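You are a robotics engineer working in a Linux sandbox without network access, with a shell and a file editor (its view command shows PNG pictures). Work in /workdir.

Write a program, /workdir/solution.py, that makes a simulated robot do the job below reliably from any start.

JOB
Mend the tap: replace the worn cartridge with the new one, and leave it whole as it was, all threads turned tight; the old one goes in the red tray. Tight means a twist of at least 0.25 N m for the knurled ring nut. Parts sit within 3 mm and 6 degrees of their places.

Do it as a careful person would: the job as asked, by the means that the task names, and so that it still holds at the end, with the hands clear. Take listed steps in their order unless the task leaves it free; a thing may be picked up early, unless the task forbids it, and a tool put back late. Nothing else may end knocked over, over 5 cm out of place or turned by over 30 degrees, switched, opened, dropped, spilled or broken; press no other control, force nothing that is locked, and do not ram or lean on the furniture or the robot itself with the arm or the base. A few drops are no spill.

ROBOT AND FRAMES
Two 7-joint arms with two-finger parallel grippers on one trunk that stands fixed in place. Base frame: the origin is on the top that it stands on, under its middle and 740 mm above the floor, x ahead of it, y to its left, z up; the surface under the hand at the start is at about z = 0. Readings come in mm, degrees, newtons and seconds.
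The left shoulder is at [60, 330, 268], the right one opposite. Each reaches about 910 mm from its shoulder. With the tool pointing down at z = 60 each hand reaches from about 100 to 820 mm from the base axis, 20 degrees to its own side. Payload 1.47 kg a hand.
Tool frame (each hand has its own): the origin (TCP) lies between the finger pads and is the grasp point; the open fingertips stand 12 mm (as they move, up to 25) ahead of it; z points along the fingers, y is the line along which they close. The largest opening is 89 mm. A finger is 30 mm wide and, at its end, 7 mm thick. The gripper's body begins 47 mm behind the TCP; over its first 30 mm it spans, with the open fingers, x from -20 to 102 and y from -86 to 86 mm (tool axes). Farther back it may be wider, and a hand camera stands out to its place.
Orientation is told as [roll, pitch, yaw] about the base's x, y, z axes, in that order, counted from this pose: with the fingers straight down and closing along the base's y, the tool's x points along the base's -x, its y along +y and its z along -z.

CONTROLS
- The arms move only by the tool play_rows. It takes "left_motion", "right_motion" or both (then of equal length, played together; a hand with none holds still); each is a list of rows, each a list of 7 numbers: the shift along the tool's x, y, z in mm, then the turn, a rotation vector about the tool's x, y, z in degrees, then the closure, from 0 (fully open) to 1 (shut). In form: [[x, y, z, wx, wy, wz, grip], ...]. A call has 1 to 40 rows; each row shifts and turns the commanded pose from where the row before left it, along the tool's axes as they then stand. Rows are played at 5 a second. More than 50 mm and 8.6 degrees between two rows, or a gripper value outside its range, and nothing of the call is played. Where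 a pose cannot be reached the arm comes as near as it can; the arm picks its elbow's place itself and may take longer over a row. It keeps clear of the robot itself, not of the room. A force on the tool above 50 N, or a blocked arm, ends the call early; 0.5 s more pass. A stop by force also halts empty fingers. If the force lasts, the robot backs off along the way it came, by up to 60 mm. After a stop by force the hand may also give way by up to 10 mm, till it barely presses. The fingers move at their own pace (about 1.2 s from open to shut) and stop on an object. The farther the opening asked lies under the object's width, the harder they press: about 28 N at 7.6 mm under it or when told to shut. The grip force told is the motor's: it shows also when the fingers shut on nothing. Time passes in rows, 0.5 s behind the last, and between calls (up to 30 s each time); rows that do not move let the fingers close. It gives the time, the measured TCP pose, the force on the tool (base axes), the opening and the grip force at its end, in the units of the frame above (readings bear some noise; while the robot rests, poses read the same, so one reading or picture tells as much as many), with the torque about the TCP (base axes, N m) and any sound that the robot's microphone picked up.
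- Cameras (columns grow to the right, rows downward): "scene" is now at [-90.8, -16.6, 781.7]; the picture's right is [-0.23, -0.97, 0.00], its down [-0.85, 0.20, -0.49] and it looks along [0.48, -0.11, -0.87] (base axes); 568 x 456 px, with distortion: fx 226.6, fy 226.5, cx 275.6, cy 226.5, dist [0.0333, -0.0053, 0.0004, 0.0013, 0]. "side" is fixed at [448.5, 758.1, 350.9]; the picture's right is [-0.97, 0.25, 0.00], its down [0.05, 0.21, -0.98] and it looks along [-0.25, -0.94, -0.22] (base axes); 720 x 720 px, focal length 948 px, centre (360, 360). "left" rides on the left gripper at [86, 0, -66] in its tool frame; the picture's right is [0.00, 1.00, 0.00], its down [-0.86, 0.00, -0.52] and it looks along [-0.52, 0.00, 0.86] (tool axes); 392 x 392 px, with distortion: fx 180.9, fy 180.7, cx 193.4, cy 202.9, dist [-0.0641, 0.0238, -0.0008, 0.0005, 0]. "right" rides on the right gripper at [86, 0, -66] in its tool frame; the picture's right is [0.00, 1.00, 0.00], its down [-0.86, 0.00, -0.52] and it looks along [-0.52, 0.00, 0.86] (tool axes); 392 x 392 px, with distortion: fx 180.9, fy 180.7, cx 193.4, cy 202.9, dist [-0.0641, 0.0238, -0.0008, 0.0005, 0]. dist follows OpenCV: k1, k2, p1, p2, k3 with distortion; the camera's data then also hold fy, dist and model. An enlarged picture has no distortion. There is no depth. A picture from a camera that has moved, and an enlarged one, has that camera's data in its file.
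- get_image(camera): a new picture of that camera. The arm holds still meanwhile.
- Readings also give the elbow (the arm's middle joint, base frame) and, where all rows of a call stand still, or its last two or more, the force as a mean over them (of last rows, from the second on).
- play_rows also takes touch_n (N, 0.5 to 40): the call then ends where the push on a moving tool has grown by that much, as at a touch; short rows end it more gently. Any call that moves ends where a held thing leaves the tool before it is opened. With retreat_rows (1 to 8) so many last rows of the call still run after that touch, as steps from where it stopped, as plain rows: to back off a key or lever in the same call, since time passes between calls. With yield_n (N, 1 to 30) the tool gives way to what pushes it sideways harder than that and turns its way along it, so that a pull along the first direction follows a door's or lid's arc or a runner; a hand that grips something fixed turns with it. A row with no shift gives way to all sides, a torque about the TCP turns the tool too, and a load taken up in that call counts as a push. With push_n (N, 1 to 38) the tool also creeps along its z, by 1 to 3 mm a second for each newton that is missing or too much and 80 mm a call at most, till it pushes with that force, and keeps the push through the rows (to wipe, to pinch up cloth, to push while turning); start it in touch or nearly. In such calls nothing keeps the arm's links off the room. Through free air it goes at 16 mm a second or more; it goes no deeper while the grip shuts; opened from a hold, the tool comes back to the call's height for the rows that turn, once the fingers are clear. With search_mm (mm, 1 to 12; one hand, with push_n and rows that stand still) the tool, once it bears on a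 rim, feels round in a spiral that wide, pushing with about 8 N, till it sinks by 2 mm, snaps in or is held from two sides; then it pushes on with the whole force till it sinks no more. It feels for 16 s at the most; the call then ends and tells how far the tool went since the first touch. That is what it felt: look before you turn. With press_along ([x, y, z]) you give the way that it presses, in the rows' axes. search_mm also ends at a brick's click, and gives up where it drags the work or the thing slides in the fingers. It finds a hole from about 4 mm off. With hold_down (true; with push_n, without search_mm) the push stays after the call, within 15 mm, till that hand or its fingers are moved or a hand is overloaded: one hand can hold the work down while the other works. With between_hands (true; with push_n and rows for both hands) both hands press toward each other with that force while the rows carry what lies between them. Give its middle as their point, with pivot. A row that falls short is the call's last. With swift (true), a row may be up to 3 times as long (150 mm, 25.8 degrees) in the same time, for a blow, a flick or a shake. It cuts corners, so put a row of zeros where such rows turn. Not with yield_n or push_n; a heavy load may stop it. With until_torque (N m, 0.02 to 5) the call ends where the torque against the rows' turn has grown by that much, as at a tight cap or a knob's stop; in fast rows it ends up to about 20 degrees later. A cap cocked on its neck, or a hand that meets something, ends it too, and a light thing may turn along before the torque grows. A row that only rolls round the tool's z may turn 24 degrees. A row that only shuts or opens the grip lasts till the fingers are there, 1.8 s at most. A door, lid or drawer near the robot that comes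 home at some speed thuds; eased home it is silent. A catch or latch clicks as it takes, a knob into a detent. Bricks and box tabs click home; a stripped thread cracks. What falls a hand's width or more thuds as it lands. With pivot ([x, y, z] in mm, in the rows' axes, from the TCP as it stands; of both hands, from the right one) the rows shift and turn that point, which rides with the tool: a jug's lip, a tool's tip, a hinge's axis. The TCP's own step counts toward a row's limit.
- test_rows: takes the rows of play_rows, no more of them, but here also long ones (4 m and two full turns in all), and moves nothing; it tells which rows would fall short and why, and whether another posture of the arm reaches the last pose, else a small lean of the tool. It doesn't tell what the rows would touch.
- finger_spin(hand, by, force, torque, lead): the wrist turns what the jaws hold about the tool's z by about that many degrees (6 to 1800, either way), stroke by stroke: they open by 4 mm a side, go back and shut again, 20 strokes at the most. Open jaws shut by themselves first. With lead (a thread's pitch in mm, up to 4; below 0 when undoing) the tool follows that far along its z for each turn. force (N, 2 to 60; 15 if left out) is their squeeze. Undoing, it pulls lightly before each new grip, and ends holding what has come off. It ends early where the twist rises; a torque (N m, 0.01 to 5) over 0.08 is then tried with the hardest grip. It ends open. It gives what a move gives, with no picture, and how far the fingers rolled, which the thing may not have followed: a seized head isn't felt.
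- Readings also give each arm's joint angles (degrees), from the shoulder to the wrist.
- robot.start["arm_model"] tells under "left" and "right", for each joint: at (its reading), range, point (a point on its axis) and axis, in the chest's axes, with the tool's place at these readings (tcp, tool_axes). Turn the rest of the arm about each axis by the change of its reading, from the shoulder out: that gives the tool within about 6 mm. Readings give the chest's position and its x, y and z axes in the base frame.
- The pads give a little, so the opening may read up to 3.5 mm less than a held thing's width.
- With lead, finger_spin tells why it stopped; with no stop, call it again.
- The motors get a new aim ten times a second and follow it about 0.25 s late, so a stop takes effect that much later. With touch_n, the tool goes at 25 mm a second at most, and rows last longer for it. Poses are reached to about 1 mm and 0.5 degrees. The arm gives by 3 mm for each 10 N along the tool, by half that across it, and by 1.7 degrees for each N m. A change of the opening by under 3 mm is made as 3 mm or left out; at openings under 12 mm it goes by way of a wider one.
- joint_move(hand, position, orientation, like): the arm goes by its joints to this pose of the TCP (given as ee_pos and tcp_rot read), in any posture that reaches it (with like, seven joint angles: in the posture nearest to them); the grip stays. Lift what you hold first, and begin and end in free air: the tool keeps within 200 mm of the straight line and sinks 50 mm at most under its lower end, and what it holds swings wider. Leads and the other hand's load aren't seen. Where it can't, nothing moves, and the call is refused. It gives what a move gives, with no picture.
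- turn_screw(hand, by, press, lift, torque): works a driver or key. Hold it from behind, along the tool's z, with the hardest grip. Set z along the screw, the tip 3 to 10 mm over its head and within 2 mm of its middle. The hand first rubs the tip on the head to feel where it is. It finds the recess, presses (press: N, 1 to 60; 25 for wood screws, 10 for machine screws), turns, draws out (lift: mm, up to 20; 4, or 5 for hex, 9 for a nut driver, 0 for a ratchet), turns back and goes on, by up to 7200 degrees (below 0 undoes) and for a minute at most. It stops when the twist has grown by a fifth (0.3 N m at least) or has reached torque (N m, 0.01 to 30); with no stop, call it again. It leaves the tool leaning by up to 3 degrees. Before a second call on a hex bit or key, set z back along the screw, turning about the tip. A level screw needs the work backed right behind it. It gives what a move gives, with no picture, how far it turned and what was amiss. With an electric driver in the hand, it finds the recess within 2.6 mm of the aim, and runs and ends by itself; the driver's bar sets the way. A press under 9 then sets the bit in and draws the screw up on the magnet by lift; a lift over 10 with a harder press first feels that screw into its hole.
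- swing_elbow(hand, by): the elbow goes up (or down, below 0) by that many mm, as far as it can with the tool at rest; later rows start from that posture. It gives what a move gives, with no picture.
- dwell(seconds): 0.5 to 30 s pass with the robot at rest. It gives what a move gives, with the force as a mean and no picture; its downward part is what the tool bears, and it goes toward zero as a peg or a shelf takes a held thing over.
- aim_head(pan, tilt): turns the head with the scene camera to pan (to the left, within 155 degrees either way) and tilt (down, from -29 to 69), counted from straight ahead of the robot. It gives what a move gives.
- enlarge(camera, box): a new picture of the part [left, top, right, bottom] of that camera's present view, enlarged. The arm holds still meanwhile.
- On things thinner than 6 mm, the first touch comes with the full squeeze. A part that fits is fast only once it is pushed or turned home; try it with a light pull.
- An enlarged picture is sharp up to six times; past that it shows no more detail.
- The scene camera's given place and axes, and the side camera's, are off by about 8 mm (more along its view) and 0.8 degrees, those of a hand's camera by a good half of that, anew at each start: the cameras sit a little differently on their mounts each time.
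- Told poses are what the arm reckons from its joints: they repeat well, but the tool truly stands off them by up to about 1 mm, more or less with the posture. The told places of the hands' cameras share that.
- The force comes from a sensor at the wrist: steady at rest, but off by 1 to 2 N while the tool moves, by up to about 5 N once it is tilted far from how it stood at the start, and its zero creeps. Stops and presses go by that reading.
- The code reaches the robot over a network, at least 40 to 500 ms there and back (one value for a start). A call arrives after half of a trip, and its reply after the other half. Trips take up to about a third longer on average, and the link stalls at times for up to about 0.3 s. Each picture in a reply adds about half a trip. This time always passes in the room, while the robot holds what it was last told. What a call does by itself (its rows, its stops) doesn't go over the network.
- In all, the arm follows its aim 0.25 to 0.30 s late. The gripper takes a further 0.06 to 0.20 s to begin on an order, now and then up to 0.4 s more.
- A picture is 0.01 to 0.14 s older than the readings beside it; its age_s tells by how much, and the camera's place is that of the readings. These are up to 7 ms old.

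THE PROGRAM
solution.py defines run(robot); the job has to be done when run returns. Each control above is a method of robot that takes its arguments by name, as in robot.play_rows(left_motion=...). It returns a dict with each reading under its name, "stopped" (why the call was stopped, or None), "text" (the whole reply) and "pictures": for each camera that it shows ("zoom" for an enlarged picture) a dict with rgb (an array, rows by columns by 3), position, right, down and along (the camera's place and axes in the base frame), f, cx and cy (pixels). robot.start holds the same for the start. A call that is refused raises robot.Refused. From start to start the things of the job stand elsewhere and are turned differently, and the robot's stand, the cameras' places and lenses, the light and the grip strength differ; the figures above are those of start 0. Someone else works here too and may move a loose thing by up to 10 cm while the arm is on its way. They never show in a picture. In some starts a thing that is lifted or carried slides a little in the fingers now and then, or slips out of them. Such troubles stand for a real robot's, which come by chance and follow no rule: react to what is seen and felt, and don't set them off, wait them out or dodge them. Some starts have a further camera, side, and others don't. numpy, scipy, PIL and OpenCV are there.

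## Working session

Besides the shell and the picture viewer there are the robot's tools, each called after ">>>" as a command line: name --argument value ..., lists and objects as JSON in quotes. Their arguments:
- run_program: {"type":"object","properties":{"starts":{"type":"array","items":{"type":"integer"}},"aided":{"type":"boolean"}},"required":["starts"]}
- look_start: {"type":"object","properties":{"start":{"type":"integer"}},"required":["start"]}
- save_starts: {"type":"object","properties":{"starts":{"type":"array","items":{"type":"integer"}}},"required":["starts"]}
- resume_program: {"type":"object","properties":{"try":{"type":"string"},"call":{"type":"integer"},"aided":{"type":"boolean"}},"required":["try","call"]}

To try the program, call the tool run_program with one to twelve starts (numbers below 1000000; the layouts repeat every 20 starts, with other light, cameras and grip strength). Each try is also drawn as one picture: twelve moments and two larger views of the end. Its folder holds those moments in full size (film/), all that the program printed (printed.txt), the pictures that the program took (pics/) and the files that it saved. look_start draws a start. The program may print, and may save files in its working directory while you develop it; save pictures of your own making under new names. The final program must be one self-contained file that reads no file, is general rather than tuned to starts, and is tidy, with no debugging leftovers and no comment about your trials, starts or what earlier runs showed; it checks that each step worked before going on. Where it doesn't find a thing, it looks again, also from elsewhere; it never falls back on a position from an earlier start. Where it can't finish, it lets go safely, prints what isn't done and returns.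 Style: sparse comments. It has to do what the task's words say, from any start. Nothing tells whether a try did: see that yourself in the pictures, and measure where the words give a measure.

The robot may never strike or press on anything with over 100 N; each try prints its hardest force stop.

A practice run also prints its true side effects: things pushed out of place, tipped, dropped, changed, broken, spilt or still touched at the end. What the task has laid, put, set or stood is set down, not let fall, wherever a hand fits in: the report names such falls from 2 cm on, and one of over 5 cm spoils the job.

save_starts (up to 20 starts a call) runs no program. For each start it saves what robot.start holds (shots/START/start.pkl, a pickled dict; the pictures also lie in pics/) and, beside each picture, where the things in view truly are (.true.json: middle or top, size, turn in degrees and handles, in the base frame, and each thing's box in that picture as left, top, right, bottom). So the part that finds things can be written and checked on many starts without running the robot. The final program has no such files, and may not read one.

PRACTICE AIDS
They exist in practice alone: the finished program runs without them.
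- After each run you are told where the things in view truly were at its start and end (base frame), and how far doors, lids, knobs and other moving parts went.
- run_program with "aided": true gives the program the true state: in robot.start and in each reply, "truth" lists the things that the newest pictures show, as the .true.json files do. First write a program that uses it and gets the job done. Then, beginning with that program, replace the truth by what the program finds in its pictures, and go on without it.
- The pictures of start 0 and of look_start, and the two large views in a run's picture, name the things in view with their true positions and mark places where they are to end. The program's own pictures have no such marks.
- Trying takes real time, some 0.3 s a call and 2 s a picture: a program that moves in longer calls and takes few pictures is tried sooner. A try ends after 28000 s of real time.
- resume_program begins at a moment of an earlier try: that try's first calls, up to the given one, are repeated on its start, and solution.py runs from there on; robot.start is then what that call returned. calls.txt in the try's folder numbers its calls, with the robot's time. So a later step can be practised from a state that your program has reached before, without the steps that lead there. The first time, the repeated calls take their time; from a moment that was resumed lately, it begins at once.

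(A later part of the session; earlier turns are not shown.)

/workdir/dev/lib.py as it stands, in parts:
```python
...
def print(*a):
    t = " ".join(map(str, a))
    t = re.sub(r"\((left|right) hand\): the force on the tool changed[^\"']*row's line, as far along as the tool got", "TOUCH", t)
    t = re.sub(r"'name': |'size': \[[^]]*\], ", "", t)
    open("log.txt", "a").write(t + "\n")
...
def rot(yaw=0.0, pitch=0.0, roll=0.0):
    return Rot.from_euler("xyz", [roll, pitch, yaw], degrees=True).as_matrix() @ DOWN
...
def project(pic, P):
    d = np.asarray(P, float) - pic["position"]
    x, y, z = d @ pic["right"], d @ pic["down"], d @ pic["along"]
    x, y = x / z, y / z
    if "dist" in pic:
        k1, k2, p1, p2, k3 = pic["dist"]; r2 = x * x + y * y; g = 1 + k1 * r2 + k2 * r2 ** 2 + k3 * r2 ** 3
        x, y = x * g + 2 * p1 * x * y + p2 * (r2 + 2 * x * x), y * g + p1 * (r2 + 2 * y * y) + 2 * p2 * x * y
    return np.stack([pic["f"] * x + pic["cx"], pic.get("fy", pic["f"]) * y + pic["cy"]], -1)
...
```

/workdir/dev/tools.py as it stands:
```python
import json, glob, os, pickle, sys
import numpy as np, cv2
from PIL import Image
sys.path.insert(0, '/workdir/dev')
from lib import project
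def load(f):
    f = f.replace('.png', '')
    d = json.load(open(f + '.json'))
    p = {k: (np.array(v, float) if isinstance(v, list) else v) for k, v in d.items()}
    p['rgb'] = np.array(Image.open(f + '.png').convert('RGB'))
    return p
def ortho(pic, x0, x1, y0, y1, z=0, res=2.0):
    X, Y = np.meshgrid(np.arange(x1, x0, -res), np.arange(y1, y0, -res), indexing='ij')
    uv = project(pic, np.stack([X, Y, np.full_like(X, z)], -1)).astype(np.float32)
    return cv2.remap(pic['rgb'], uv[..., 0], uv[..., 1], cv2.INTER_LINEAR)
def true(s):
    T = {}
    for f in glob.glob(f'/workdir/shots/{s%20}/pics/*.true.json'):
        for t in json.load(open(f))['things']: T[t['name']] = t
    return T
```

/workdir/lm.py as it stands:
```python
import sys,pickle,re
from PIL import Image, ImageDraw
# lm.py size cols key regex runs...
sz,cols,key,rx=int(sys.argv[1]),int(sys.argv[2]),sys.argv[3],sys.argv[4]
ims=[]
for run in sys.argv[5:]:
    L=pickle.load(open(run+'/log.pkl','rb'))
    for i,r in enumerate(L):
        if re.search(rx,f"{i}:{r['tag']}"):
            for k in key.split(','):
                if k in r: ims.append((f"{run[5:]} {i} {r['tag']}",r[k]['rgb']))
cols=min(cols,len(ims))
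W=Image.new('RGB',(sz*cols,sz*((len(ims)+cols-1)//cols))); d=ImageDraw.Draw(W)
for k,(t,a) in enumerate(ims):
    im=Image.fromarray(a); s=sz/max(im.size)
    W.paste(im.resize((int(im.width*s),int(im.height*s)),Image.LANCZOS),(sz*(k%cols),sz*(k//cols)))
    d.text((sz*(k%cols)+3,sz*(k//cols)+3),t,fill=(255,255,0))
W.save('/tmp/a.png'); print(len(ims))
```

```bash
cd /workdir; grep -h -A14 "touch nut" runs/016_start11/log.txt runs/016_start17/log.txt | cut -c1-230; grep -h "snug\|do up.*torque" runs/016_*/log.txt | cut -c1-150 | head -40; grep -B6 "LOST" runs/016_start14/log.txt | cut -c1-300
```

```text
touch nut: t=366.9 pos=[269.8  99.7 138.5] rpy=[   0.     0.  -147.7] cz=138.5 F=[ 0.  -0.2  0.6] T=[-0.01 -0.06  0.01] w=43.5 gf=27.2  ["stopped in row 20 TOUCH"]
do up 0 [3.3 0.4 0.7] [ 0.   -0.07  0.03] [270.5 100.1 138. ] -80 43.5 None False
do up 1 [4.8 4.3 3. ] [ 0.   -0.07  0.05] [271.1 100.9 138.1] -79 44.8 None False
do up 2 [5.  0.4 1.3] [0.11 0.   0.06] [271.  100.7 138.3] -80 44.8 None False
do up 3 [6.  2.2 1.5] [0.27 0.11 0.01] [270.8 100.6 137.8] -80 43.5 None False
do up 4 [4.5 2.1 1.9] [ 0.   -0.01  0.05] [270.9 100.4 138.2] -79 44.8 None False
do up 5 [4.4 1.7 2.3] [-0.02 -0.11  0.02] [270.7 100.4 138.2] -79 45.1 None False
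do up 6 [ 0.9 -1.5 -0.1] [-0.11  0.03 -0.42] [270.3 100.1 139. ] -37 43.5 stopped in row 8 (left hand): the torque grew by the amount asked; the commanded pose is now the measured one False
   snug [-0.03  0.14  0.07] -36.2
   snug [-0.05  0.03  0.4 ] -36.9
{'knurled ring nut', 'centre': [270.0, 100.0, 117.0], 'yaw': -24.0, 'tilt': 0, 'foot_top_z': [108.0, 126.0]}
chrome dome yaw 100 room 39
!!short: t=471.3 pos=[ 194.5 -179.3   85.8] rpy=[  0.1  -0.1 101.2] cz=86.0 F=[-0.1  0.1  0.6] T=[-0.02 -0.01 -0.01] w=70.5 gf=0.0  
[ 69.3  21.4   6.3 114.   -3.1  44.9  -1.5] [110.0, 182.0, 522.0]
!!short2: t=472.8 pos=[ 194.6 -179.3   86.2] rpy=[  0.1  -0.1 101.2] cz=86.0 F=[-0.3  0.2  0.7] T=[-0.03 -0.06  0.  ] w=70.5 gf=0.1  
--
touch nut: t=402.0 pos=[169.7 150.  137.4] rpy=[   0.1    0.1 -158.5] cz=137.4 F=[-0.1 -0.1  0.8] T=[ 0.06 -0.04  0.02] w=44.7 gf=27.8  ["stopped in row 19 TOUCH"]
do up 0 [-0.8  1.   1.9] [-0.09 -0.07 -0.01] [170.1 150.2 137.1] -80 44.7 None False
do up 1 [-1.1  1.3  2.7] [ 0.   -0.05  0.05] [170.2 150.1 137.9] -80 44.7 None False
do up 2 [-0.7  0.8  3.4] [ 0.04 -0.07  0.04] [170.3 149.9 137.3] -80 43.7 None False
do up 3 [-1.2  0.7  2.9] [-0.05 -0.22 -0.02] [170.3 150.1 137.8] -80 44.7 None False
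do up 4 [-1.1  1.1  2.6] [-0.15 -0.2  -0.03] [170.  149.8 137.8] -79 44.7 None False
do up 5 [ 1.3 -0.5  0. ] [0.38 0.33 0.05] [170.5 150.1 137.7] -79 43.7 None False
do up 6 [ 1.4 -0.5 -0.1] [ 0.21  0.25 -0.14] [170.  149.8 137.8] -45 43.7 stopped in row 9 (left hand): the torque grew by the amount asked; the commanded pose is now the measured one False
   snug [0.18 0.09 0.38] -45.6
   snug [ 0.14 -0.16  0.32] -46.7
   snug [-0.15 -0.45  0.21] -47.6
   snug [ 0.06 -0.26  0.5 ] -48.5
do up 7 [-1.4 -1.3  0.1] [ 0.01  0.   -0.19] [169.9 150.  133.2] 78 43.9 stopped in row 2 (left hand): the torque grew by the amount asked; the commanded pose is now the measured one False
   snug [-0.32 -0.3  -0.09] 77.7
   snug [0.44 0.21 0.03] 76.8
do up 6 [ 0.9 -1.5 -0.1] [-0.11  0.03 -0.42] [270.3 100.1 139. ] -37 43.5 stopped in row 8 (left hand): the torque grew by the amount asked; the comma
   snug [-0.03  0.14  0.07] -36.2
   snug [-0.05  0.03  0.4 ] -36.9
do up 6 [0.5 0.5 0.6] [ 0.08 -0.11 -0.38] [269.9  99.7 137.7] -37 43.6 stopped in row 9 (left hand): the torque grew by the amount asked; the commande
   snug [ 0.12 -0.37  0.49] -36.9
do up 7 [ 0.6 -0.1  0.5] [ 0.   -0.01 -0.36] [219.8 150.2 146.3] -45 43.5 stopped in row 9 (left hand): the torque grew by the amount asked; the comma
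   snug [ 0.02 -0.03  0.04] -44.9
   snug [ 0.05 -0.06  0.43] -45.4
do up 6 [ 1.4 -0.5 -0.1] [ 0.21  0.25 -0.14] [170.  149.8 137.8] -45 43.7 stopped in row 9 (left hand): the torque grew by the amount asked; the comma
   snug [0.18 0.09 0.38] -45.6
   snug [ 0.14 -0.16  0.32] -46.7
   snug [-0.15 -0.45  0.21] -47.6
   snug [ 0.06 -0.26  0.5 ] -48.5
do up 7 [-1.4 -1.3  0.1] [ 0.01  0.   -0.19] [169.9 150.  133.2] 78 43.9 stopped in row 2 (left hand): the torque grew by the amount asked; the comman
   snug [-0.32 -0.3  -0.09] 77.7
   snug [0.44 0.21 0.03] 76.8
   snug [-0.45 -0.33  0.07] 76.1
   snug [0.52 0.15 0.06] 75.2
do up 8 [ 0.7 -0.8  0.2] [ 0.52  0.09 -0.26] [169.8 150.2 133. ] 73 43.7 stopped in row 3 (left hand): the torque grew by the amount asked; the comman
   snug [0.62 0.09 0.08] 72.9
   snug [0.54 0.08 0.08] 72.1
   snug [ 0.51 -0.03  0.24] 70.9
   snug [0.6  0.03 0.18] 70.1
do up 9 [ 0.9 -2.  -0.1] [ 0.4   0.18 -0.26] [170. 150. 133.] 79 44.5 stopped in row 2 (left hand): the torque grew by the amount asked; the commanded
   snug [ 0.04 -0.09  0.08] 79.0
   snug [ 0.16 -0.01  0.07] 77.9
   snug [-0.01 -0.15  0.01] 77.0
   snug [0.48 0.2  0.05] 75.9
do up 10 [-1.   1.5  0.4] [-0.36 -0.23 -0.4 ] [170.1 150.3 133.2] 71 43.7 stopped in row 4 (left hand): the torque grew by the amount asked; the comma
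   snug [ 0.05 -0.16  0.26] 71.2
   snug [-0.47 -0.17  0.35] 70.7
   snug [ 0.48 -0.08  0.34] 69.6
   snug [ 0.58 -0.03  0.31] 68.6
do up 11 [1.  2.2 0.4] [-0.28 -0.3  -0.32] [170.3 150.2 132.7] 79 44.5 stopped in row 2 (left hand): the torque grew by the amount asked; the commande
   snug [-0.23 -0.23  0.  ] 78.8
   snug [-0.29 -0.28 -0.06] 78.0
   snug [-0.08 -0.05 -0.17] 76.6
   snug [ 0.31  0.16 -0.01] 75.9
do up 12 [-0.4  1.9  0.6] [-0.32 -0.18 -0.22] [169.8 149.9 133.3] 72 43.7 stopped in row 3 (left hand): the torque grew by the amount asked; the comma
   snug [-0.37 -0.13  0.11] 72.0
new cartridge: in hand [-0.33 -0.55 66.7 ] yaw 9 tilt 0 21.8
touch new: t=304.9 pos=[220.1 149.7 179.8] rpy=[ 0.1  0.  -4.1] cz=179.8 F=[-0.9  0.3 -3.3] T=[-0.01 -0.02  0.01] w=21.8 gf=27.6  ["stopped in row 9 TOUCH"]
push new k=24 peak=24.4 moved=-30.9: t=335.4 pos=[220.  150.1 148.9] rpy=[-0.3 -0.5 -4.1] cz=134.8 F=[-4.4  4.8 23.9] T=[ 0.16  0.06 -0.03] w=21.8 gf=27.9  
{'new cartridge', 'centre': [219.0, 150.0, 122.0], 'yaw': -84.0, 'tilt': 0, 'foot_top_z': [82.0, 161.0]}
knurled ring nut yaw 140 room 44
knurled ring nut: in hand [ 0.06 -0.7  26.  ] yaw 0 tilt 0 43.5 27.0
!!LOST knurled ring nut: t=352.0 pos=[449.6   7.5  60.7] rpy=[ -0.3   0.2 139.9] cz=60.7 F=[-0.3 -0.1 -0.4] T=[ 0.01 -0.04  0.  ] w=23.0 gf=1.6  ['stopped in row 1 (left hand): the held thing left the tool; the commanded pose is now the measured one']
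!! {'knurled ring nut', 'centre': [432.0, 17.0, 9.0], 'yaw': 18.0, 'tilt': 0, 'foot_top_z': [0.0, 18.0]}
!! {'knurled ring nut', 'centre': [432.0, 17.0, 9.0], 'yaw': 18.0, 'tilt': 0, 'foot_top_z': [0.0, 18.0]}
!!EXC ost(st["held"])
                                                  ~~~~^^^^^^^^^^^^
  File "solution.py", line 198, in lost
    L.show("!!LOST " + name); print("!!", truth(robot.get_image(camera="left")).get(name)); robot.dwell(seconds=2); look("lost"); T.update(truth(robot.get_image(camera="scene"))); print("!!", T[name]); raise RuntimeError("lost")
```

```bash
cd /workdir; for k in "pull mixer" "pull chrome" "push chrome" "press chrome" "push mixer" "press mixer" "push new"; do echo -n "$k: "; grep -h "^$k" runs/01[456]_*/log.txt | sed -E 's/.*peak=([0-9.]+) moved=([-0-9.]+).*gf=[0-9.]+ *(.*)/\1(\2)\3/; s/\[.heard: (...).*/\1/' | tr '\n' ' '; echo; done; grep -A4 "MOVED" runs/016_start17/log.txt | cut -c1-200; grep "'mixer lever', 'centre" runs/016_start17/log.txt; python3 lm.py 330 6 pic 'survey' runs/016_start{11,13,14,16,17,18,19,20,21,23,27,8}
```

```text
pull mixer: 10.8(6.4)pop 1.4(8.6) 1.3(3.3)pop 3.2(4.0)pop 12.4(7.1)pop 4.5(4.1)pop 9.4(5.1)pop 2.9(3.8)pop 7.8(4.7)pop 12.6(6.4)pop 7.7(4.6)pop 11.3(6.2)pop 15.5(8.4)pop 7.6(5.2)pop 17.7(8.9)pop 6.2(4.8)pop 7.9(4.9)pop 4.6(3.9)pop 10.5(5.3)pop 15.1(9.3)pop 11.6(6.4)pop 5.7(3.6)pop 6.8(5.4)pop 14.8(7.3)pop 
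pull chrome: 14.0(7.4)pop 15.9(9.1)pop 3.3(2.7)pop 7.6(5.0)pop 16.2(9.6)pop 0.3(1.6)pop 0.0(1.9)pop 2.3(3.8)pop 0.1(2.3)pop 9.5(6.2)pop 11.6(7.0)pop 8.9(6.0)pop 16.2(8.7)pop 8.3(5.3)pop 15.8(8.9)pop 0.1(1.2)pop 11.2(7.2)pop 7.6(5.3)pop 12.2(7.2)pop 12.2(7.3)pop 11.9(7.2)pop 11.1(7.2)pop 7.8(5.0)pop 10.9(7.1)pop 
push chrome: 15.6(-0.2)['stops so far: 4, the hardest at 124 N'] 1.6(-7.2) 6.4(-8.5) 15.8(-0.3) 16.2(-0.2) 15.7(-0.3) 0.6(-6.8) 15.8(-0.2) 
press chrome: 22.8(-0.9)sna 29.9(-1.3)sna 18.2(-1.2)sna 23.6(-1.2)sna 27.1(-1.4)sna 20.7(-1.2)sna 22.2(-2.2)sna 24.1(-4.0)sna 
push mixer: 4.4(-6.1)['stops so far: 4, the hardest at 124 N'] 15.4(-0.1) 15.2(-0.2) 16.1(-0.2) 0.1(-6.7) 16.5(-0.2) 15.6(-3.9) 15.6(-0.1) 
press mixer: 26.1(-1.4)sna 25.0(-1.4)sna 25.5(-1.3)sna 24.9(-1.4)sna 18.4(-1.2)sna 29.2(-1.3)sna 31.5(-1.7)sna 25.0(-1.1)sna 
push new: 0.4(-24.6)['hardest press of base, trunk or arm so far: 72 N', 'stops so far: 3'] 0.6(-53.9) 24.1(-31.4) 25.8(-31.8) 24.4(-30.9) 22.2(-32.5) 22.4(-32.9) 25.2(-29.2) 24.0(-28.6) 24.4(-32.2) 
!!MOVED mixer lever [ 271.75 -150.01    0.  ] [ 310.21 -117.85    0.  ]
mixer lever yaw 117.0 room 22
mixer lever: in hand [-0.59 -1.92 23.8 ] yaw -178 tilt 0 41.6 27.7
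mixer lever: in hand [-0.1  0.  23.6] yaw -178 tilt 0 41.6
touch mixer lever: t=692.0 pos=[170.5 149.2 180.1] rpy=[ -0.1  -0.1 177.9] cz=180.1 F=[ 0.  -0.4 -1. ] T=[ 0.06 -0.01  0.01] w=41.6 gf=28.0  ["stopped in row 8 TOUCH"]
   {'mixer lever', 'centre': [255.0, -121.0, 14.0], 'yaw': -150.0, 'tilt': 0, 'foot_top_z': [0.0, 27.0]}
{'mixer lever', 'centre': [136.0, 150.0, 158.0], 'yaw': -90.0, 'tilt': 0, 'foot_top_z': [144.0, 171.0]}
24
```

View /tmp/a.png

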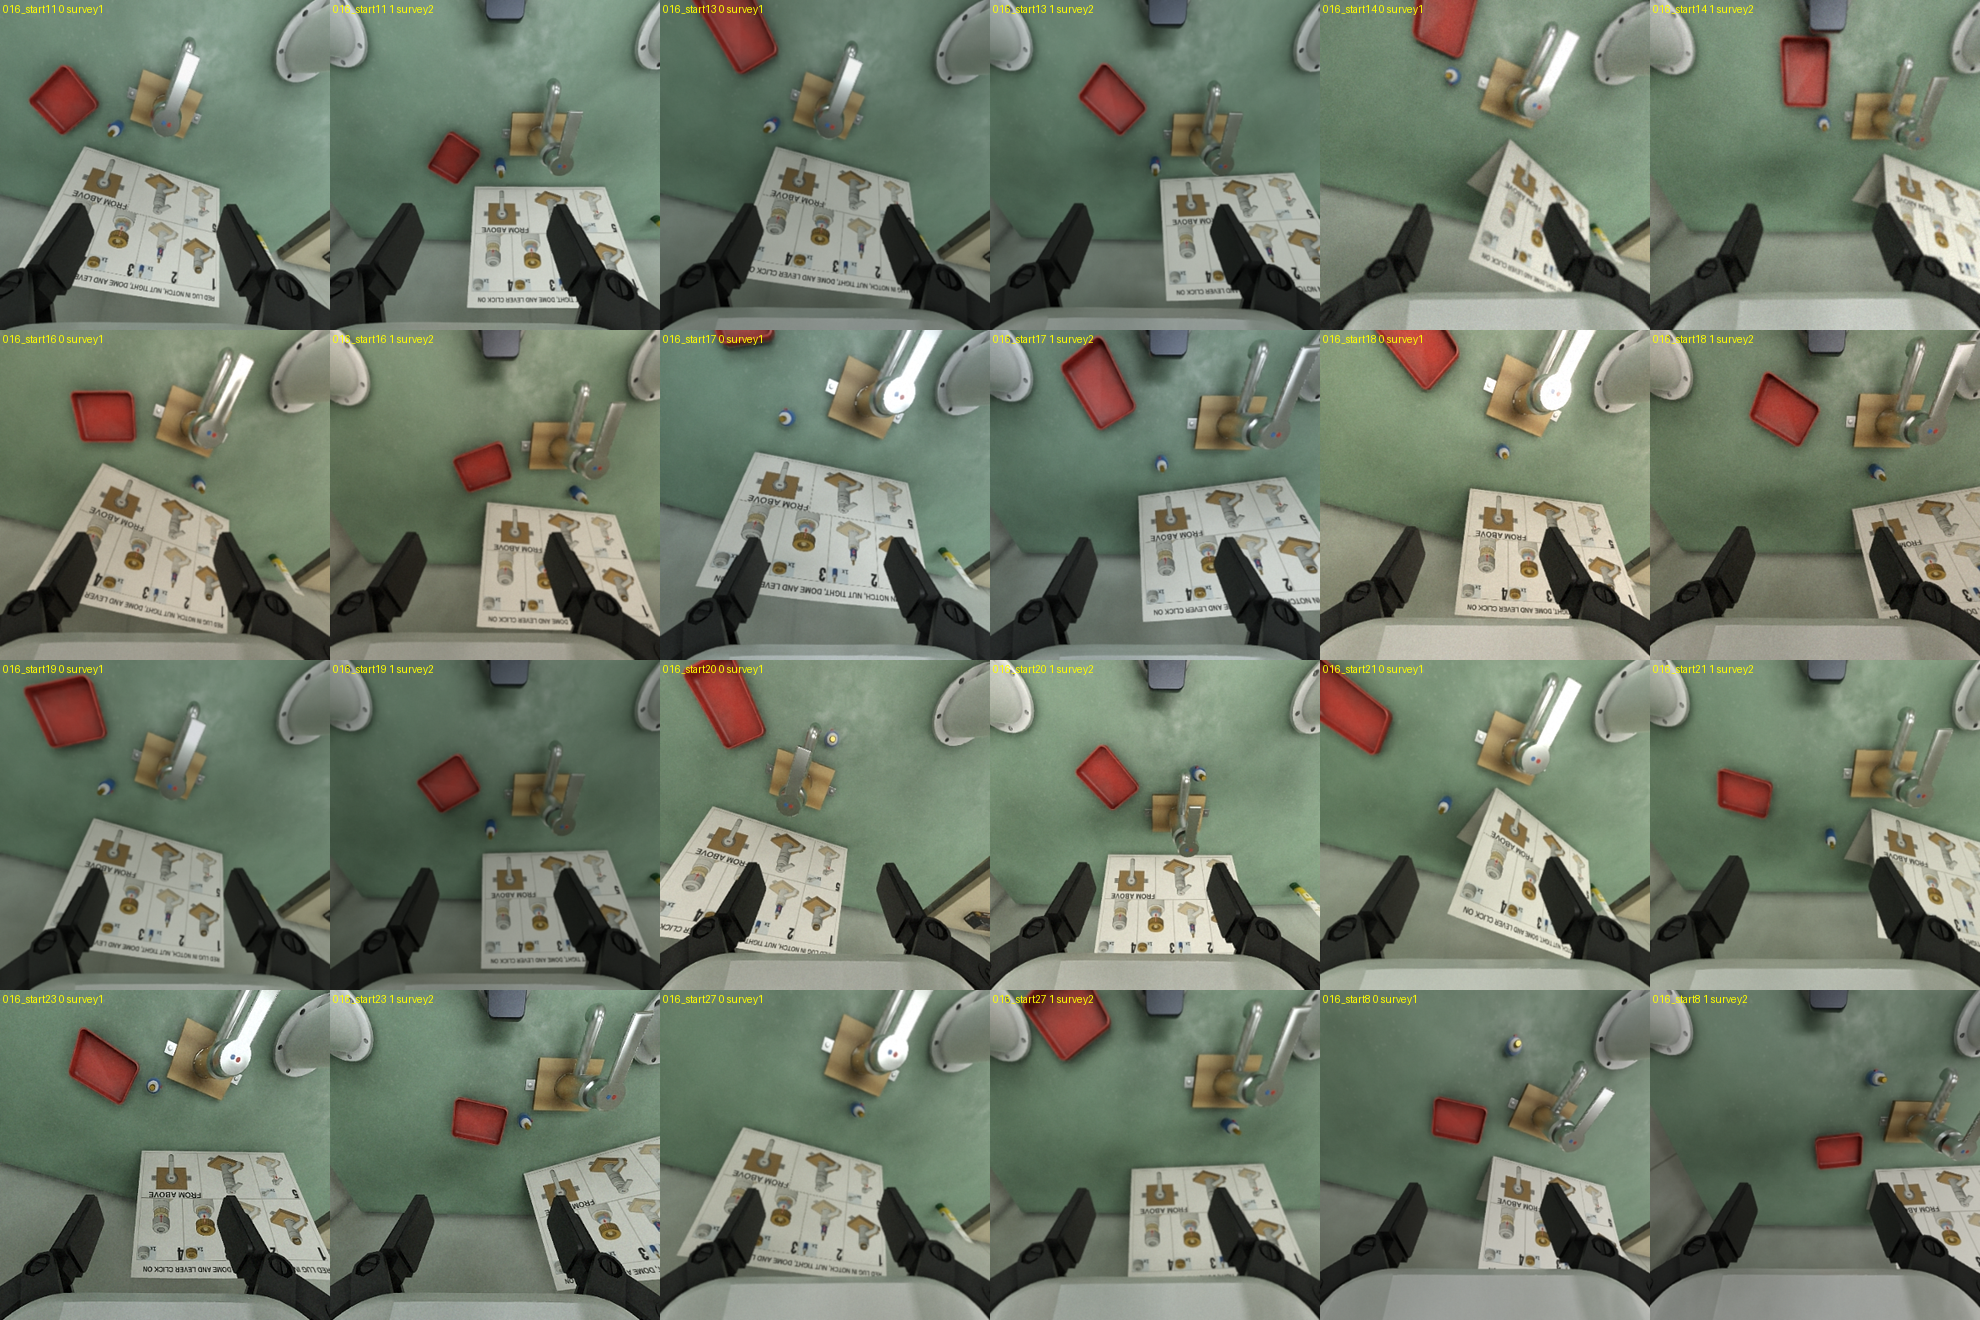

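```bash
cd /workdir; cat > /tmp/c.py <<'E'
import sys,glob,pickle; sys.path.insert(0,'dev')
from tools import *
import builtins
def ch(rgb):
    l=np.log(cv2.GaussianBlur(rgb.astype(np.float32),(0,0),0.7)+8); return np.dstack([l[...,0]-l[...,1],l[...,2]-l[...,1],l[...,1]])
for run in sorted(glob.glob('runs/01[46]_*')):
    if not os.path.exists(run+'/log.pkl'): continue
    L=pickle.load(open(run+'/log.pkl','rb')); r=L[1]; p=r['pic']; c=ch(p['rgb']); T=L[-1]['T']; T0=r['T']
    t=np.median(c[:220].reshape(-1,3),0)
    def at(P):
        u,v=project(p,P); 
        if not(2<u<389 and 2<v<389): return np.zeros(2)*np.nan
        return np.median(c[int(v)-1:int(v)+2,int(u)-1:int(u)+2].reshape(-1,3),0)[:2]-t[:2]
    tap=np.array(T0['chrome dome']['centre'])*[1,1,0]
    d=c[:220,:,:2]-t[:2]; 
    blue=d.reshape(-1,2)[np.argsort((d[...,1]-d[...,0]).ravel())[-15:]].mean(0)
    builtins.print(run[5:],'f',p['f'],'table',t,'board',at(tap+[-35,-45,15]),'tray',at(T0['red tray']['centre']) if 'red tray' in T0 else None,'white',np.median(c[385:,150:250].reshape(-1,3),0)[:2]-t[:2],'blue',blue)
E
python3 /tmp/c.py
```

```text
014_start0 f 180.9 table [-0.17 -0.18  4.96] board [ 0.32 -0.2 ] tray [0.95 0.06] white [0.14 0.12] blue [-0.1   0.39]
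014_start1 f 180.9 table [-0.21 -0.18  4.88] board [ 0.31 -0.15] tray [1.02 0.04] white [0.14 0.13] blue [-0.44  0.6 ]
014_start10 f 180.9 table [-0.23 -0.13  4.83] board [ 0.31 -0.14] tray [0.67 0.12] white [0.17 0.11] blue [-0.41  0.54]
014_start3 f 180.9 table [-0.17 -0.13  4.86] board [ 0.3  -0.14] tray [0.96 0.09] white [0.14 0.13] blue [-0.2   0.47]
014_start4 f 180.9 table [-0.17 -0.16  5.  ] board [ 0.32 -0.22] tray [ 1.18 -0.01] white [0.14 0.08] blue [-0.26  0.44]
014_start5 f 180.9 table [-0.17 -0.19  4.81] board [ 0.3  -0.13] tray [0.78 0.1 ] white [0.14 0.14] blue [-0.18  0.43]
014_start6 f 180.9 table [-0.22 -0.12  4.71] board [ 0.32 -0.16] tray [1.11 0.04] white [0.15 0.13] blue [-0.23  0.5 ]
014_start7 f 180.9 table [-0.17 -0.18  4.73] board [ 0.32 -0.15] tray [nan nan] white [0.16 0.13] blue [-0.41  0.56]
014_start8 f 180.9 table [-0.16 -0.16  4.69] board [ 0.35 -0.18] tray [1.02 0.06] white [0.14 0.14] blue [-0.31  0.51]
014_start9 f 180.9 table [-0.16 -0.15  5.  ] board [ 0.31 -0.21] tray [0.97 0.04] white [0.13 0.13] blue [-0.2   0.44]
016_start11 f 180.9 table [-0.19 -0.13  4.96] board [ 0.33 -0.22] tray [ 1.09 -0.  ] white [0.13 0.05] blue [-0.39  0.57]
016_start13 f 180.9 table [-0.21 -0.14  4.83] board [ 0.33 -0.22] tray [0.98 0.07] white [0.15 0.11] blue [-0.32  0.52]
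016_start14 f 180.9 table [-0.16 -0.17  4.94] board [ 0.3  -0.18] tray [0.8  0.07] white [0.14 0.13] blue [-0.14  0.4 ]
016_start16 f 180.9 table [-0.12 -0.21  4.89] board [ 0.32 -0.2 ] tray [1.09 0.02] white [0.14 0.14] blue [-0.4   0.56]
016_start17 f 180.9 table [-0.19 -0.12  4.85] board [ 0.3  -0.15] tray [0.91 0.07] white [0.13 0.11] blue [-0.21  0.45]
016_start18 f 180.9 table [-0.12 -0.21  4.84] board [ 0.3  -0.15] tray [0.98 0.04] white [0.13 0.14] blue [-0.37  0.53]
016_start19 f 180.9 table [-0.19 -0.17  4.67] board [ 0.32 -0.21] tray [1.05 0.04] white [0.15 0.12] blue [-0.43  0.58]
016_start20 f 180.9 table [-0.15 -0.18  5.05] board [ 0.32 -0.26] tray [1.03 0.03] white [0.14 0.11] blue [-0.22  0.43]
016_start21 f 180.9 table [-0.17 -0.19  4.93] board [ 0.33 -0.21] tray [1.08 0.02] white [0.14 0.13] blue [-0.47  0.6 ]
016_start23 f 180.9 table [-0.19 -0.16  4.88] board [ 0.3  -0.16] tray [1.06 0.03] white [0.14 0.13] blue [-0.3   0.51]
016_start27 f 180.9 table [-0.18 -0.18  4.83] board [ 0.32 -0.19] tray [0.99 0.06] white [0.15 0.14] blue [-0.34  0.52]
016_start8 f 180.9 table [-0.16 -0.16  4.75] board [ 0.37 -0.23] tray [1.09 0.04] white [0.14 0.13] blue [-0.22  0.44]
```

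```bash
cd /workdir; cat > dev/calib.py <<'E'
import sys,glob,pickle; sys.path.insert(0,'/workdir/dev')
from tools import *
from lib import rot, Rot
from scipy.optimize import least_squares
from scipy import ndimage as ndi
def dots(z):
    l=np.log(cv2.GaussianBlur(z['rgb'].astype(np.float32),(0,0),1.5)+8); s=l[...,0]-l[...,2]; g=l[...,0]-l[...,1]
    def blobs(m,w):
        lab,n=ndi.label(m); out=[]
        for k in range(1,n+1):
            ys,xs=np.nonzero(lab==k)
            if len(xs)<150: continue
            pts=np.c_[xs,ys].astype(float); ev=np.linalg.eigvalsh(np.cov(pts.T))
            if len(xs)/(4*np.pi*np.sqrt(ev.prod()))>0.93 and ev[0]/ev[1]>0.3: out.append((pts.mean(0),len(xs)))
        return out
    best=None
    for th in (0.3,0.2,0.12):
        for a,na in blobs(g>th,s):
            for b,nb in blobs(-s>th,s):
                d=np.linalg.norm(a-b)/np.sqrt((na+nb)/2)
                if 1.1<d<2.3 and 0.6<na/nb<1.6: return a,b,na,nb
def fix(pic,x):
    p=dict(pic); A=np.array([pic['right'],pic['down'],pic['along']]).T
    p['position']=pic['position']+A@x[:3]; B=A@Rot.from_rotvec(np.radians(x[3:6])).as_matrix()
    p['right'],p['down'],p['along']=B.T; return p
def calibrate(L,zfree=False):
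    obs=[(r['zoom'],dots(r['zoom'])) for r in L if r['tag'] in('cal','before mixer lever')]; obs=[o for o in obs if o[1]]
    tap=np.array(L[3]['T']['chrome dome']['centre'][:2],float)
    def res(x):
        out=[]
        for z,(a,b,_,_) in obs:
            p=fix(z,x); d=x[9]*np.array([-np.sin(x[8]),np.cos(x[8]),0]); c=np.array([*x[6:8],171+x[10]]); k=np.linalg.norm(c-p['position'])/p['f']
            out+=[*(project(p,c+d)-a)*k/0.2,*(project(p,c-d)-b)*k/0.2]
        return np.r_[out,x[:3]/5,x[3:6]/0.6,x[10]/(5 if zfree else 0.01)]
    s=least_squares(res,np.r_[np.zeros(6),tap,0,4,0]); return s.x,tap,len(obs),np.abs(s.fun[:-7]).max()*0.2
if __name__=='__main__':
  for run in sorted(glob.glob('runs/01[346]_*')):
    if not os.path.exists(run+'/log.pkl'): continue
    L=pickle.load(open(run+'/log.pkl','rb')); r=L[1]; R=rot(r['rpy'][2],r['rpy'][1],r['rpy'][0])
    x,tap,n,e=calibrate(L); y=calibrate(L,True)[0]
    print(run[5:],R.T@(r['pic']['position']-r['pos']),n,x[:6],'tap',x[6:8]-tap,'yaw %.1f half %.2f err %.2f'%(np.degrees(x[8]),x[9],e),'zfree %.1f'%y[10])
E
python3 dev/calib.py
```

```text
013_start2 [ 86.02   0.04 -65.75] 6 [ 6.64 -0.58 -9.21  0.63  0.37  0.06] tap [-0.03  0.03] yaw 0.3 half 3.92 err 0.22 zfree -3.7
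014_start0 [ 86.32  -0.15 -66.05] 6 [-0.77  2.23  0.26 -0.15  0.22  0.16] tap [-0.27 -0.09] yaw -0.0 half 3.97 err 0.18 zfree -0.3
014_start1 [ 86.8   -0.25 -65.9 ] 6 [-2.95  0.8  -4.71  0.25 -0.07  0.02] tap [-0.12 -0.38] yaw -0.5 half 3.97 err 0.15 zfree -2.5
014_start10 [ 86.35   0.71 -65.85] 6 [-1.52  0.06  3.7   0.84 -0.27 -0.18] tap [0.48 1.5 ] yaw 0.2 half 3.85 err 0.61 zfree 0.7
014_start3 [ 86.7   0.3 -65.8] 6 [ 3.98 -2.28  0.31  0.17 -0.09 -0.14] tap [ 0.23 -0.28] yaw 0.1 half 4.02 err 0.19 zfree 0.7
014_start4 [ 86.2   0.5 -65.8] 6 [-1.84 -0.9   3.29 -0.19 -0.34 -0.18] tap [0.03 0.23] yaw 0.3 half 4.06 err 0.15 zfree 1.5
014_start5 [ 86.4   0.  -65.9] 6 [ 0.69 -1.39 -1.66  0.16 -0.31 -0.24] tap [ 0.46 -0.04] yaw -0.6 half 3.98 err 0.26 zfree -0.7
014_start6 [ 86.32  -0.07 -66.15] 6 [ 3.32 -1.11 -3.6   0.22  0.19  0.02] tap [-0.17 -0.06] yaw -0.3 half 3.99 err 0.12 zfree -1.1
014_start7 [ 86.8   0.  -65.9] 6 [ 4.34 -3.38  0.06  0.02 -0.02 -0.12] tap [-0.28  0.39] yaw -0.1 half 4.00 err 0.20 zfree 1.2
014_start8 [ 86.08   0.06 -66.05] 6 [ 0.83  6.16 -0.65 -0.28 -0.53 -0.42] tap [ 0.34 -0.21] yaw 0.2 half 3.96 err 0.30 zfree -0.9
014_start9 [ 86.2   -0.55 -66.1 ] 6 [ 1.71  0.92 -7.25  0.37  0.04  0.01] tap [ 0.64 -0.32] yaw -0.1 half 3.96 err 0.18 zfree -4.0
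016_start11 [ 86.3    0.65 -65.6 ] 6 [ 5.8   0.23  8.38 -0.17 -0.09 -0.18] tap [0.39 0.02] yaw -0.2 half 4.01 err 0.20 zfree 3.6
016_start13 [ 86.    -0.32 -65.8 ] 6 [ 1.29 -0.36  1.78  0.   -0.19 -0.14] tap [-0.22  0.04] yaw -0.2 half 4.01 err 0.20 zfree 1.1
016_start14 [ 86.19  -0.12 -65.75] 6 [-3.74 -0.86 -4.21  0.3  -0.    0.11] tap [ 0.3 -0.3] yaw 0.1 half 3.96 err 0.14 zfree -1.5
016_start16 [ 87.21  -0.88 -65.85] 6 [ 6.04  0.76  1.02  0.14  0.08 -0.12] tap [-0.68 -0.03] yaw 0.3 half 4.03 err 0.12 zfree 0.1
016_start17 [ 85.88   0.13 -66.55] 6 [-2.16 -2.93  1.7  -0.16 -0.02 -0.01] tap [0.54 0.22] yaw -0.1 half 4.01 err 0.18 zfree 1.4
016_start18 [ 85.99   0.28 -65.85] 6 [ 0.78  3.54 -1.42 -0.15 -0.14 -0.09] tap [ 0.35 -0.24] yaw -0.3 half 4.03 err 0.09 zfree -1.7
016_start19 [ 86.3   -0.12 -65.7 ] 6 [-2.6  -3.97  1.95 -0.27 -0.02  0.04] tap [-0.12  0.09] yaw -0.2 half 3.97 err 0.25 zfree 1.6
016_start20 [ 86.99   0.49 -65.45] 6 [ 1.75 -0.02 -3.    0.33 -0.17 -0.18] tap [-0.5   0.05] yaw -0.2 half 3.97 err 0.18 zfree -1.0
016_start21 [ 86.23   0.44 -65.4 ] 6 [ 2.28  4.25  4.3  -0.31  0.26  0.1 ] tap [0.05 0.33] yaw -0.9 half 4.03 err 0.18 zfree 0.7
016_start23 [ 86.29   0.25 -65.85] 6 [ 1.9  -1.73 -0.64  0.28 -0.07 -0.07] tap [ 0.31 -0.06] yaw -0.2 half 3.99 err 0.19 zfree 0.1
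016_start27 [ 86.47   0.33 -65.6 ] 6 [ 0.6   3.39 -0.91  0.12  0.3   0.19] tap [-0.37  0.14] yaw 0.0 half 3.95 err 0.18 zfree -1.1
016_start8 [ 86.17  -0.01 -65.7 ] 6 [-0.21  5.94 -1.19 -0.29 -0.18 -0.12] tap [ 0.36 -0.48] yaw 0.1 half 3.97 err 0.20 zfree -1.8
```

```bash
cd /workdir; python3 lm.py 480 4 zoom '(put |fetch |over new|seated chrome|before chrome|nut on)' runs/016_start20
```

```text
12
```

View /tmp/a.png

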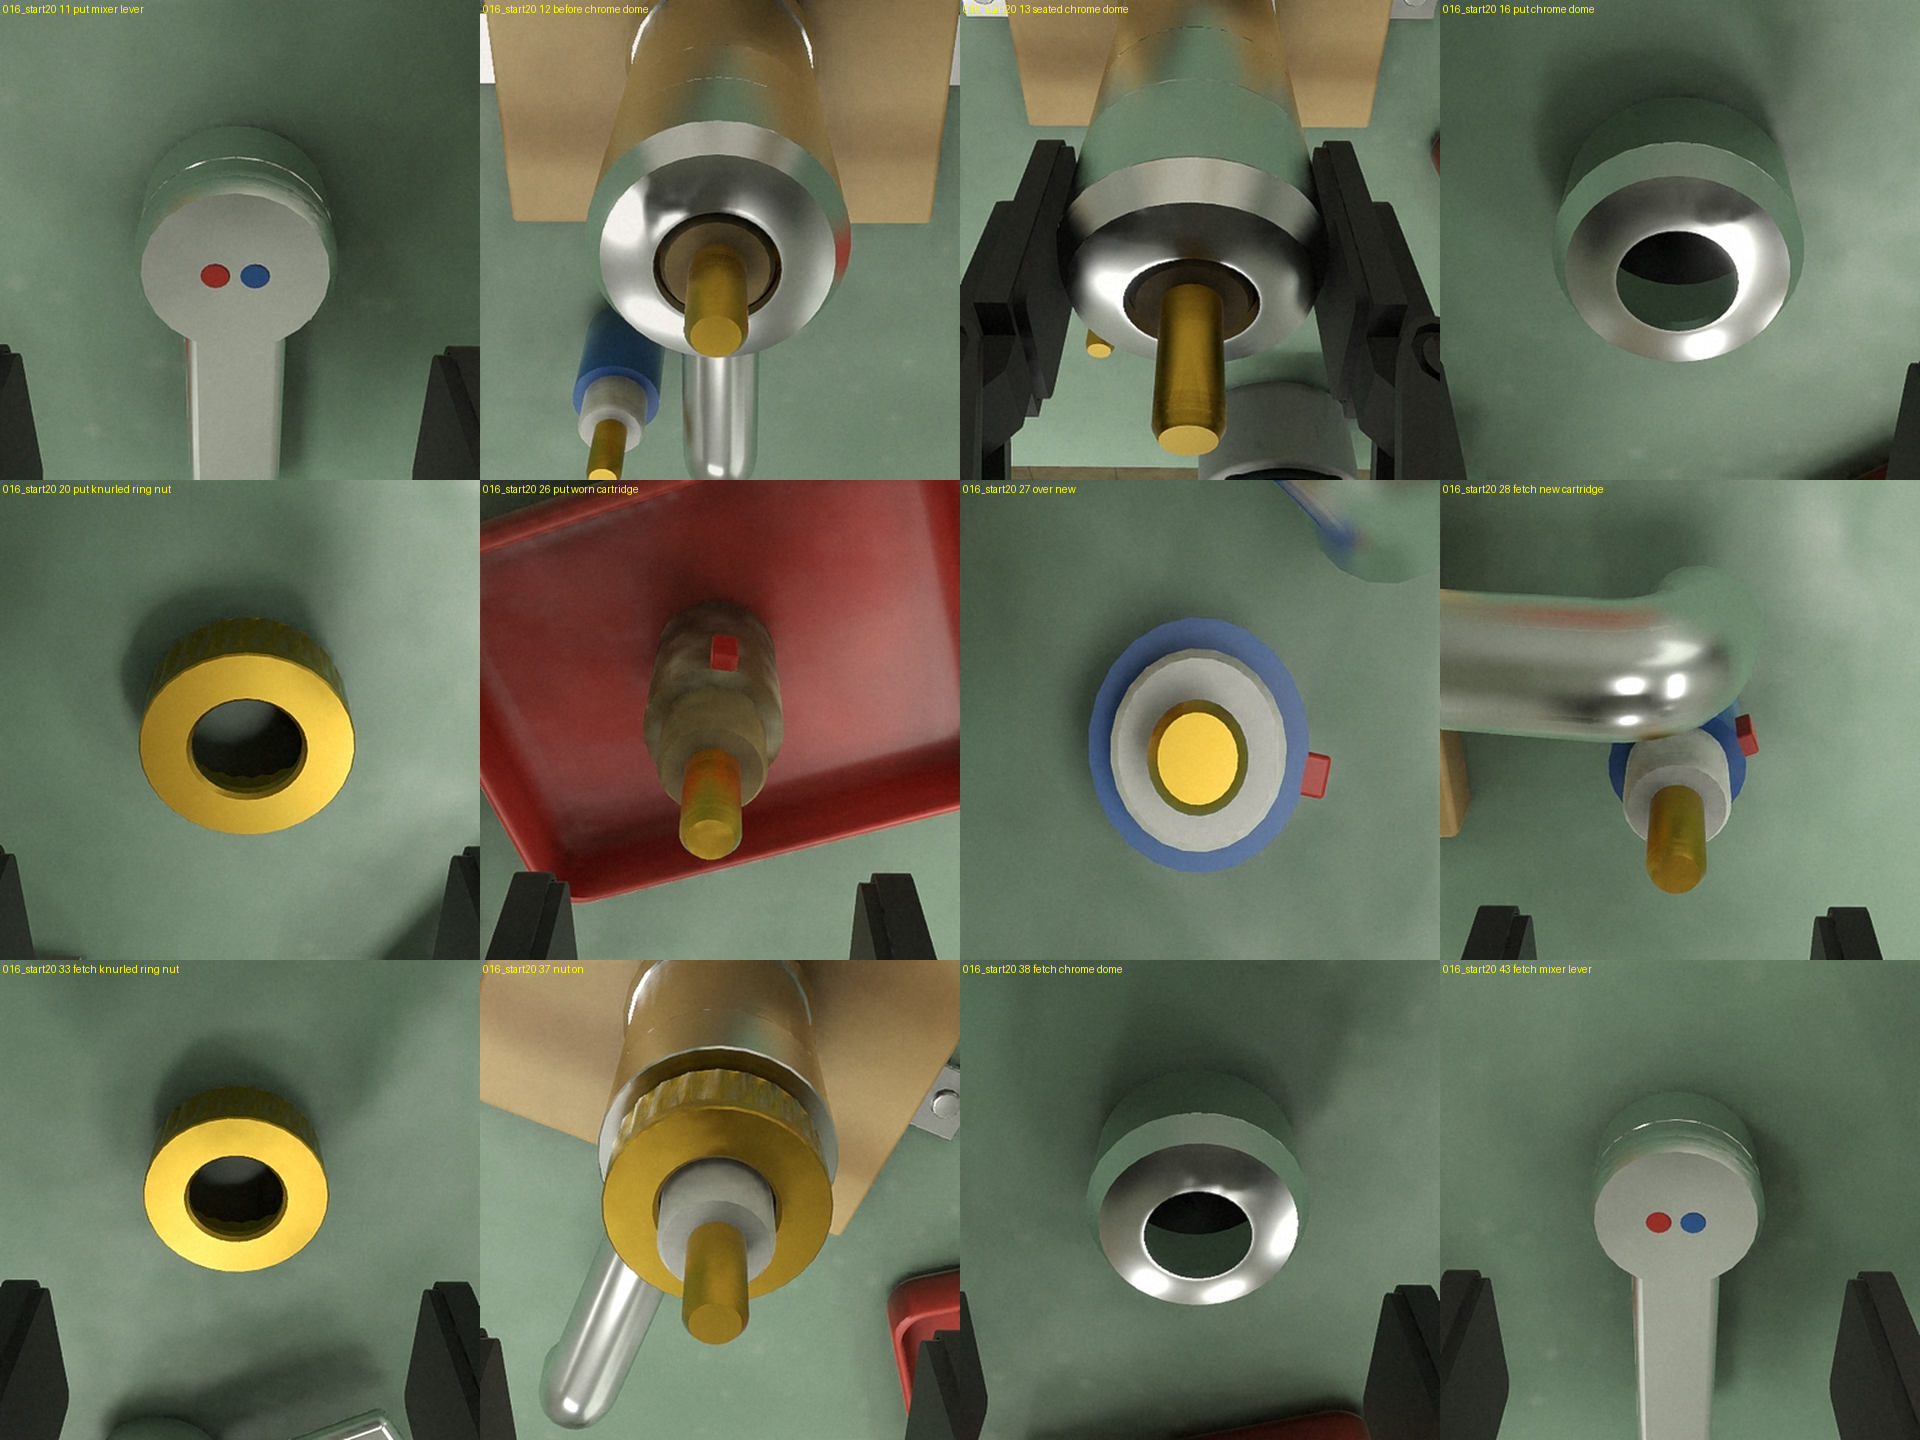

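```bash
cd /workdir; cat > /tmp/h.py <<'E'
import sys; sys.path.insert(0,'/workdir/dev')
from calib import *
def field(pic,s=1.2):
    l=np.log(cv2.GaussianBlur(pic['rgb'].astype(np.float32),(0,0),s)+12)
    gx,gy=cv2.Sobel(l,-1,1,0)/8,cv2.Sobel(l,-1,0,1)/8
    xx,yy,xy=(gx*gx).sum(2),(gy*gy).sum(2),(gx*gy).sum(2); n=xx+yy+0.04**2
    return np.dstack([(yy-xx)/n,-2*xy/n])
def resp(pic,F,P,D):
    a=project(pic,P); t=project(pic,P+0.1*D)-a; th=2*np.arctan2(t[...,1],t[...,0])
    sh=a.shape[:-1]; m=a.reshape(-1,sh[-1],2).astype(np.float32)
    v=cv2.remap(F,m[...,0],m[...,1],cv2.INTER_LINEAR).reshape(*sh,2)
    return v[...,0]*np.cos(th)+v[...,1]*np.sin(th)
A=np.linspace(0,2*np.pi,72,endpoint=False); U=np.c_[np.cos(A),np.sin(A),0*A]; D=np.c_[-np.sin(A),np.cos(A),0*A]
rs=np.arange(2,28,0.1)
cases={'lever':(['cal','before mixer lever','seated mixer lever'],144,np.arange(-3,30,0.25)),'dome':(['before chrome dome','seated chrome dome','on chrome dome'],105,np.arange(-3,37,.25)),'nut':(['before nut','nut on'],108,np.arange(-3,22,.25)),'cart':(['new in','before old','seated old'],82,np.arange(30,82,.25))}
acc={k:0 for k in cases}
for run in sorted(glob.glob('runs/016_*')):
    L=pickle.load(open(run+'/log.pkl','rb')); x=calibrate(L)[0]
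    for r in L:
        for k,(tags,z0,hs) in cases.items():
            if r['tag'] in tags:
                p=fix(r['zoom'],x); P=np.array([*x[6:8],z0])+rs[None,:,None,None]*U+hs[:,None,None,None]*np.array([0,0,1.])
                acc[k]=acc[k]+resp(p,field(p),P,D).mean(-1)
ims=[]
for k,a in acc.items():
    hs=cases[k][2]; a=a/a.max(); mx=ndi.maximum_filter(a,(13,11)); pk=np.argwhere((a==mx)&(a>0.3))
    print(k,[(round(rs[j],1),hs[i],round(a[i,j],2)) for i,j in sorted(pk,key=lambda p:-a[p[0],p[1]])][:10])
    im=cv2.resize(np.clip(a[::-1]*255,0,255).astype(np.uint8),None,fx=1.5,fy=3.75); ims.append(np.pad(im,((0,790-im.shape[0]),(0,10))))
cv2.imwrite('/tmp/a.png',np.hstack(ims))
E
python3 /tmp/h.py | sed 's/np.float64//g'
```

```text
Traceback (most recent call last):
  File "/tmp/h.py", line 23, in <module>
    acc[k]=acc[k]+resp(p,field(p),P,D).mean(-1)
                  ~~~~^^^^^^^^^^^^^^^^
  File "/tmp/h.py", line 11, in resp
    v=cv2.remap(F,m[...,0],m[...,1],cv2.INTER_LINEAR).reshape(*sh,2)
      ~~~~~~~~~^^^^^^^^^^^^^^^^^^^^^^^^^^^^^^^^^^^^^^
cv2.error: OpenCV(4.12.0) /io/opencv/modules/imgproc/src/imgwarp.cpp:1713: error: (-215:Assertion failed) dst.cols < SHRT_MAX && dst.rows < SHRT_MAX && src.cols < SHRT_MAX && src.rows < SHRT_MAX in function 'remap'
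```

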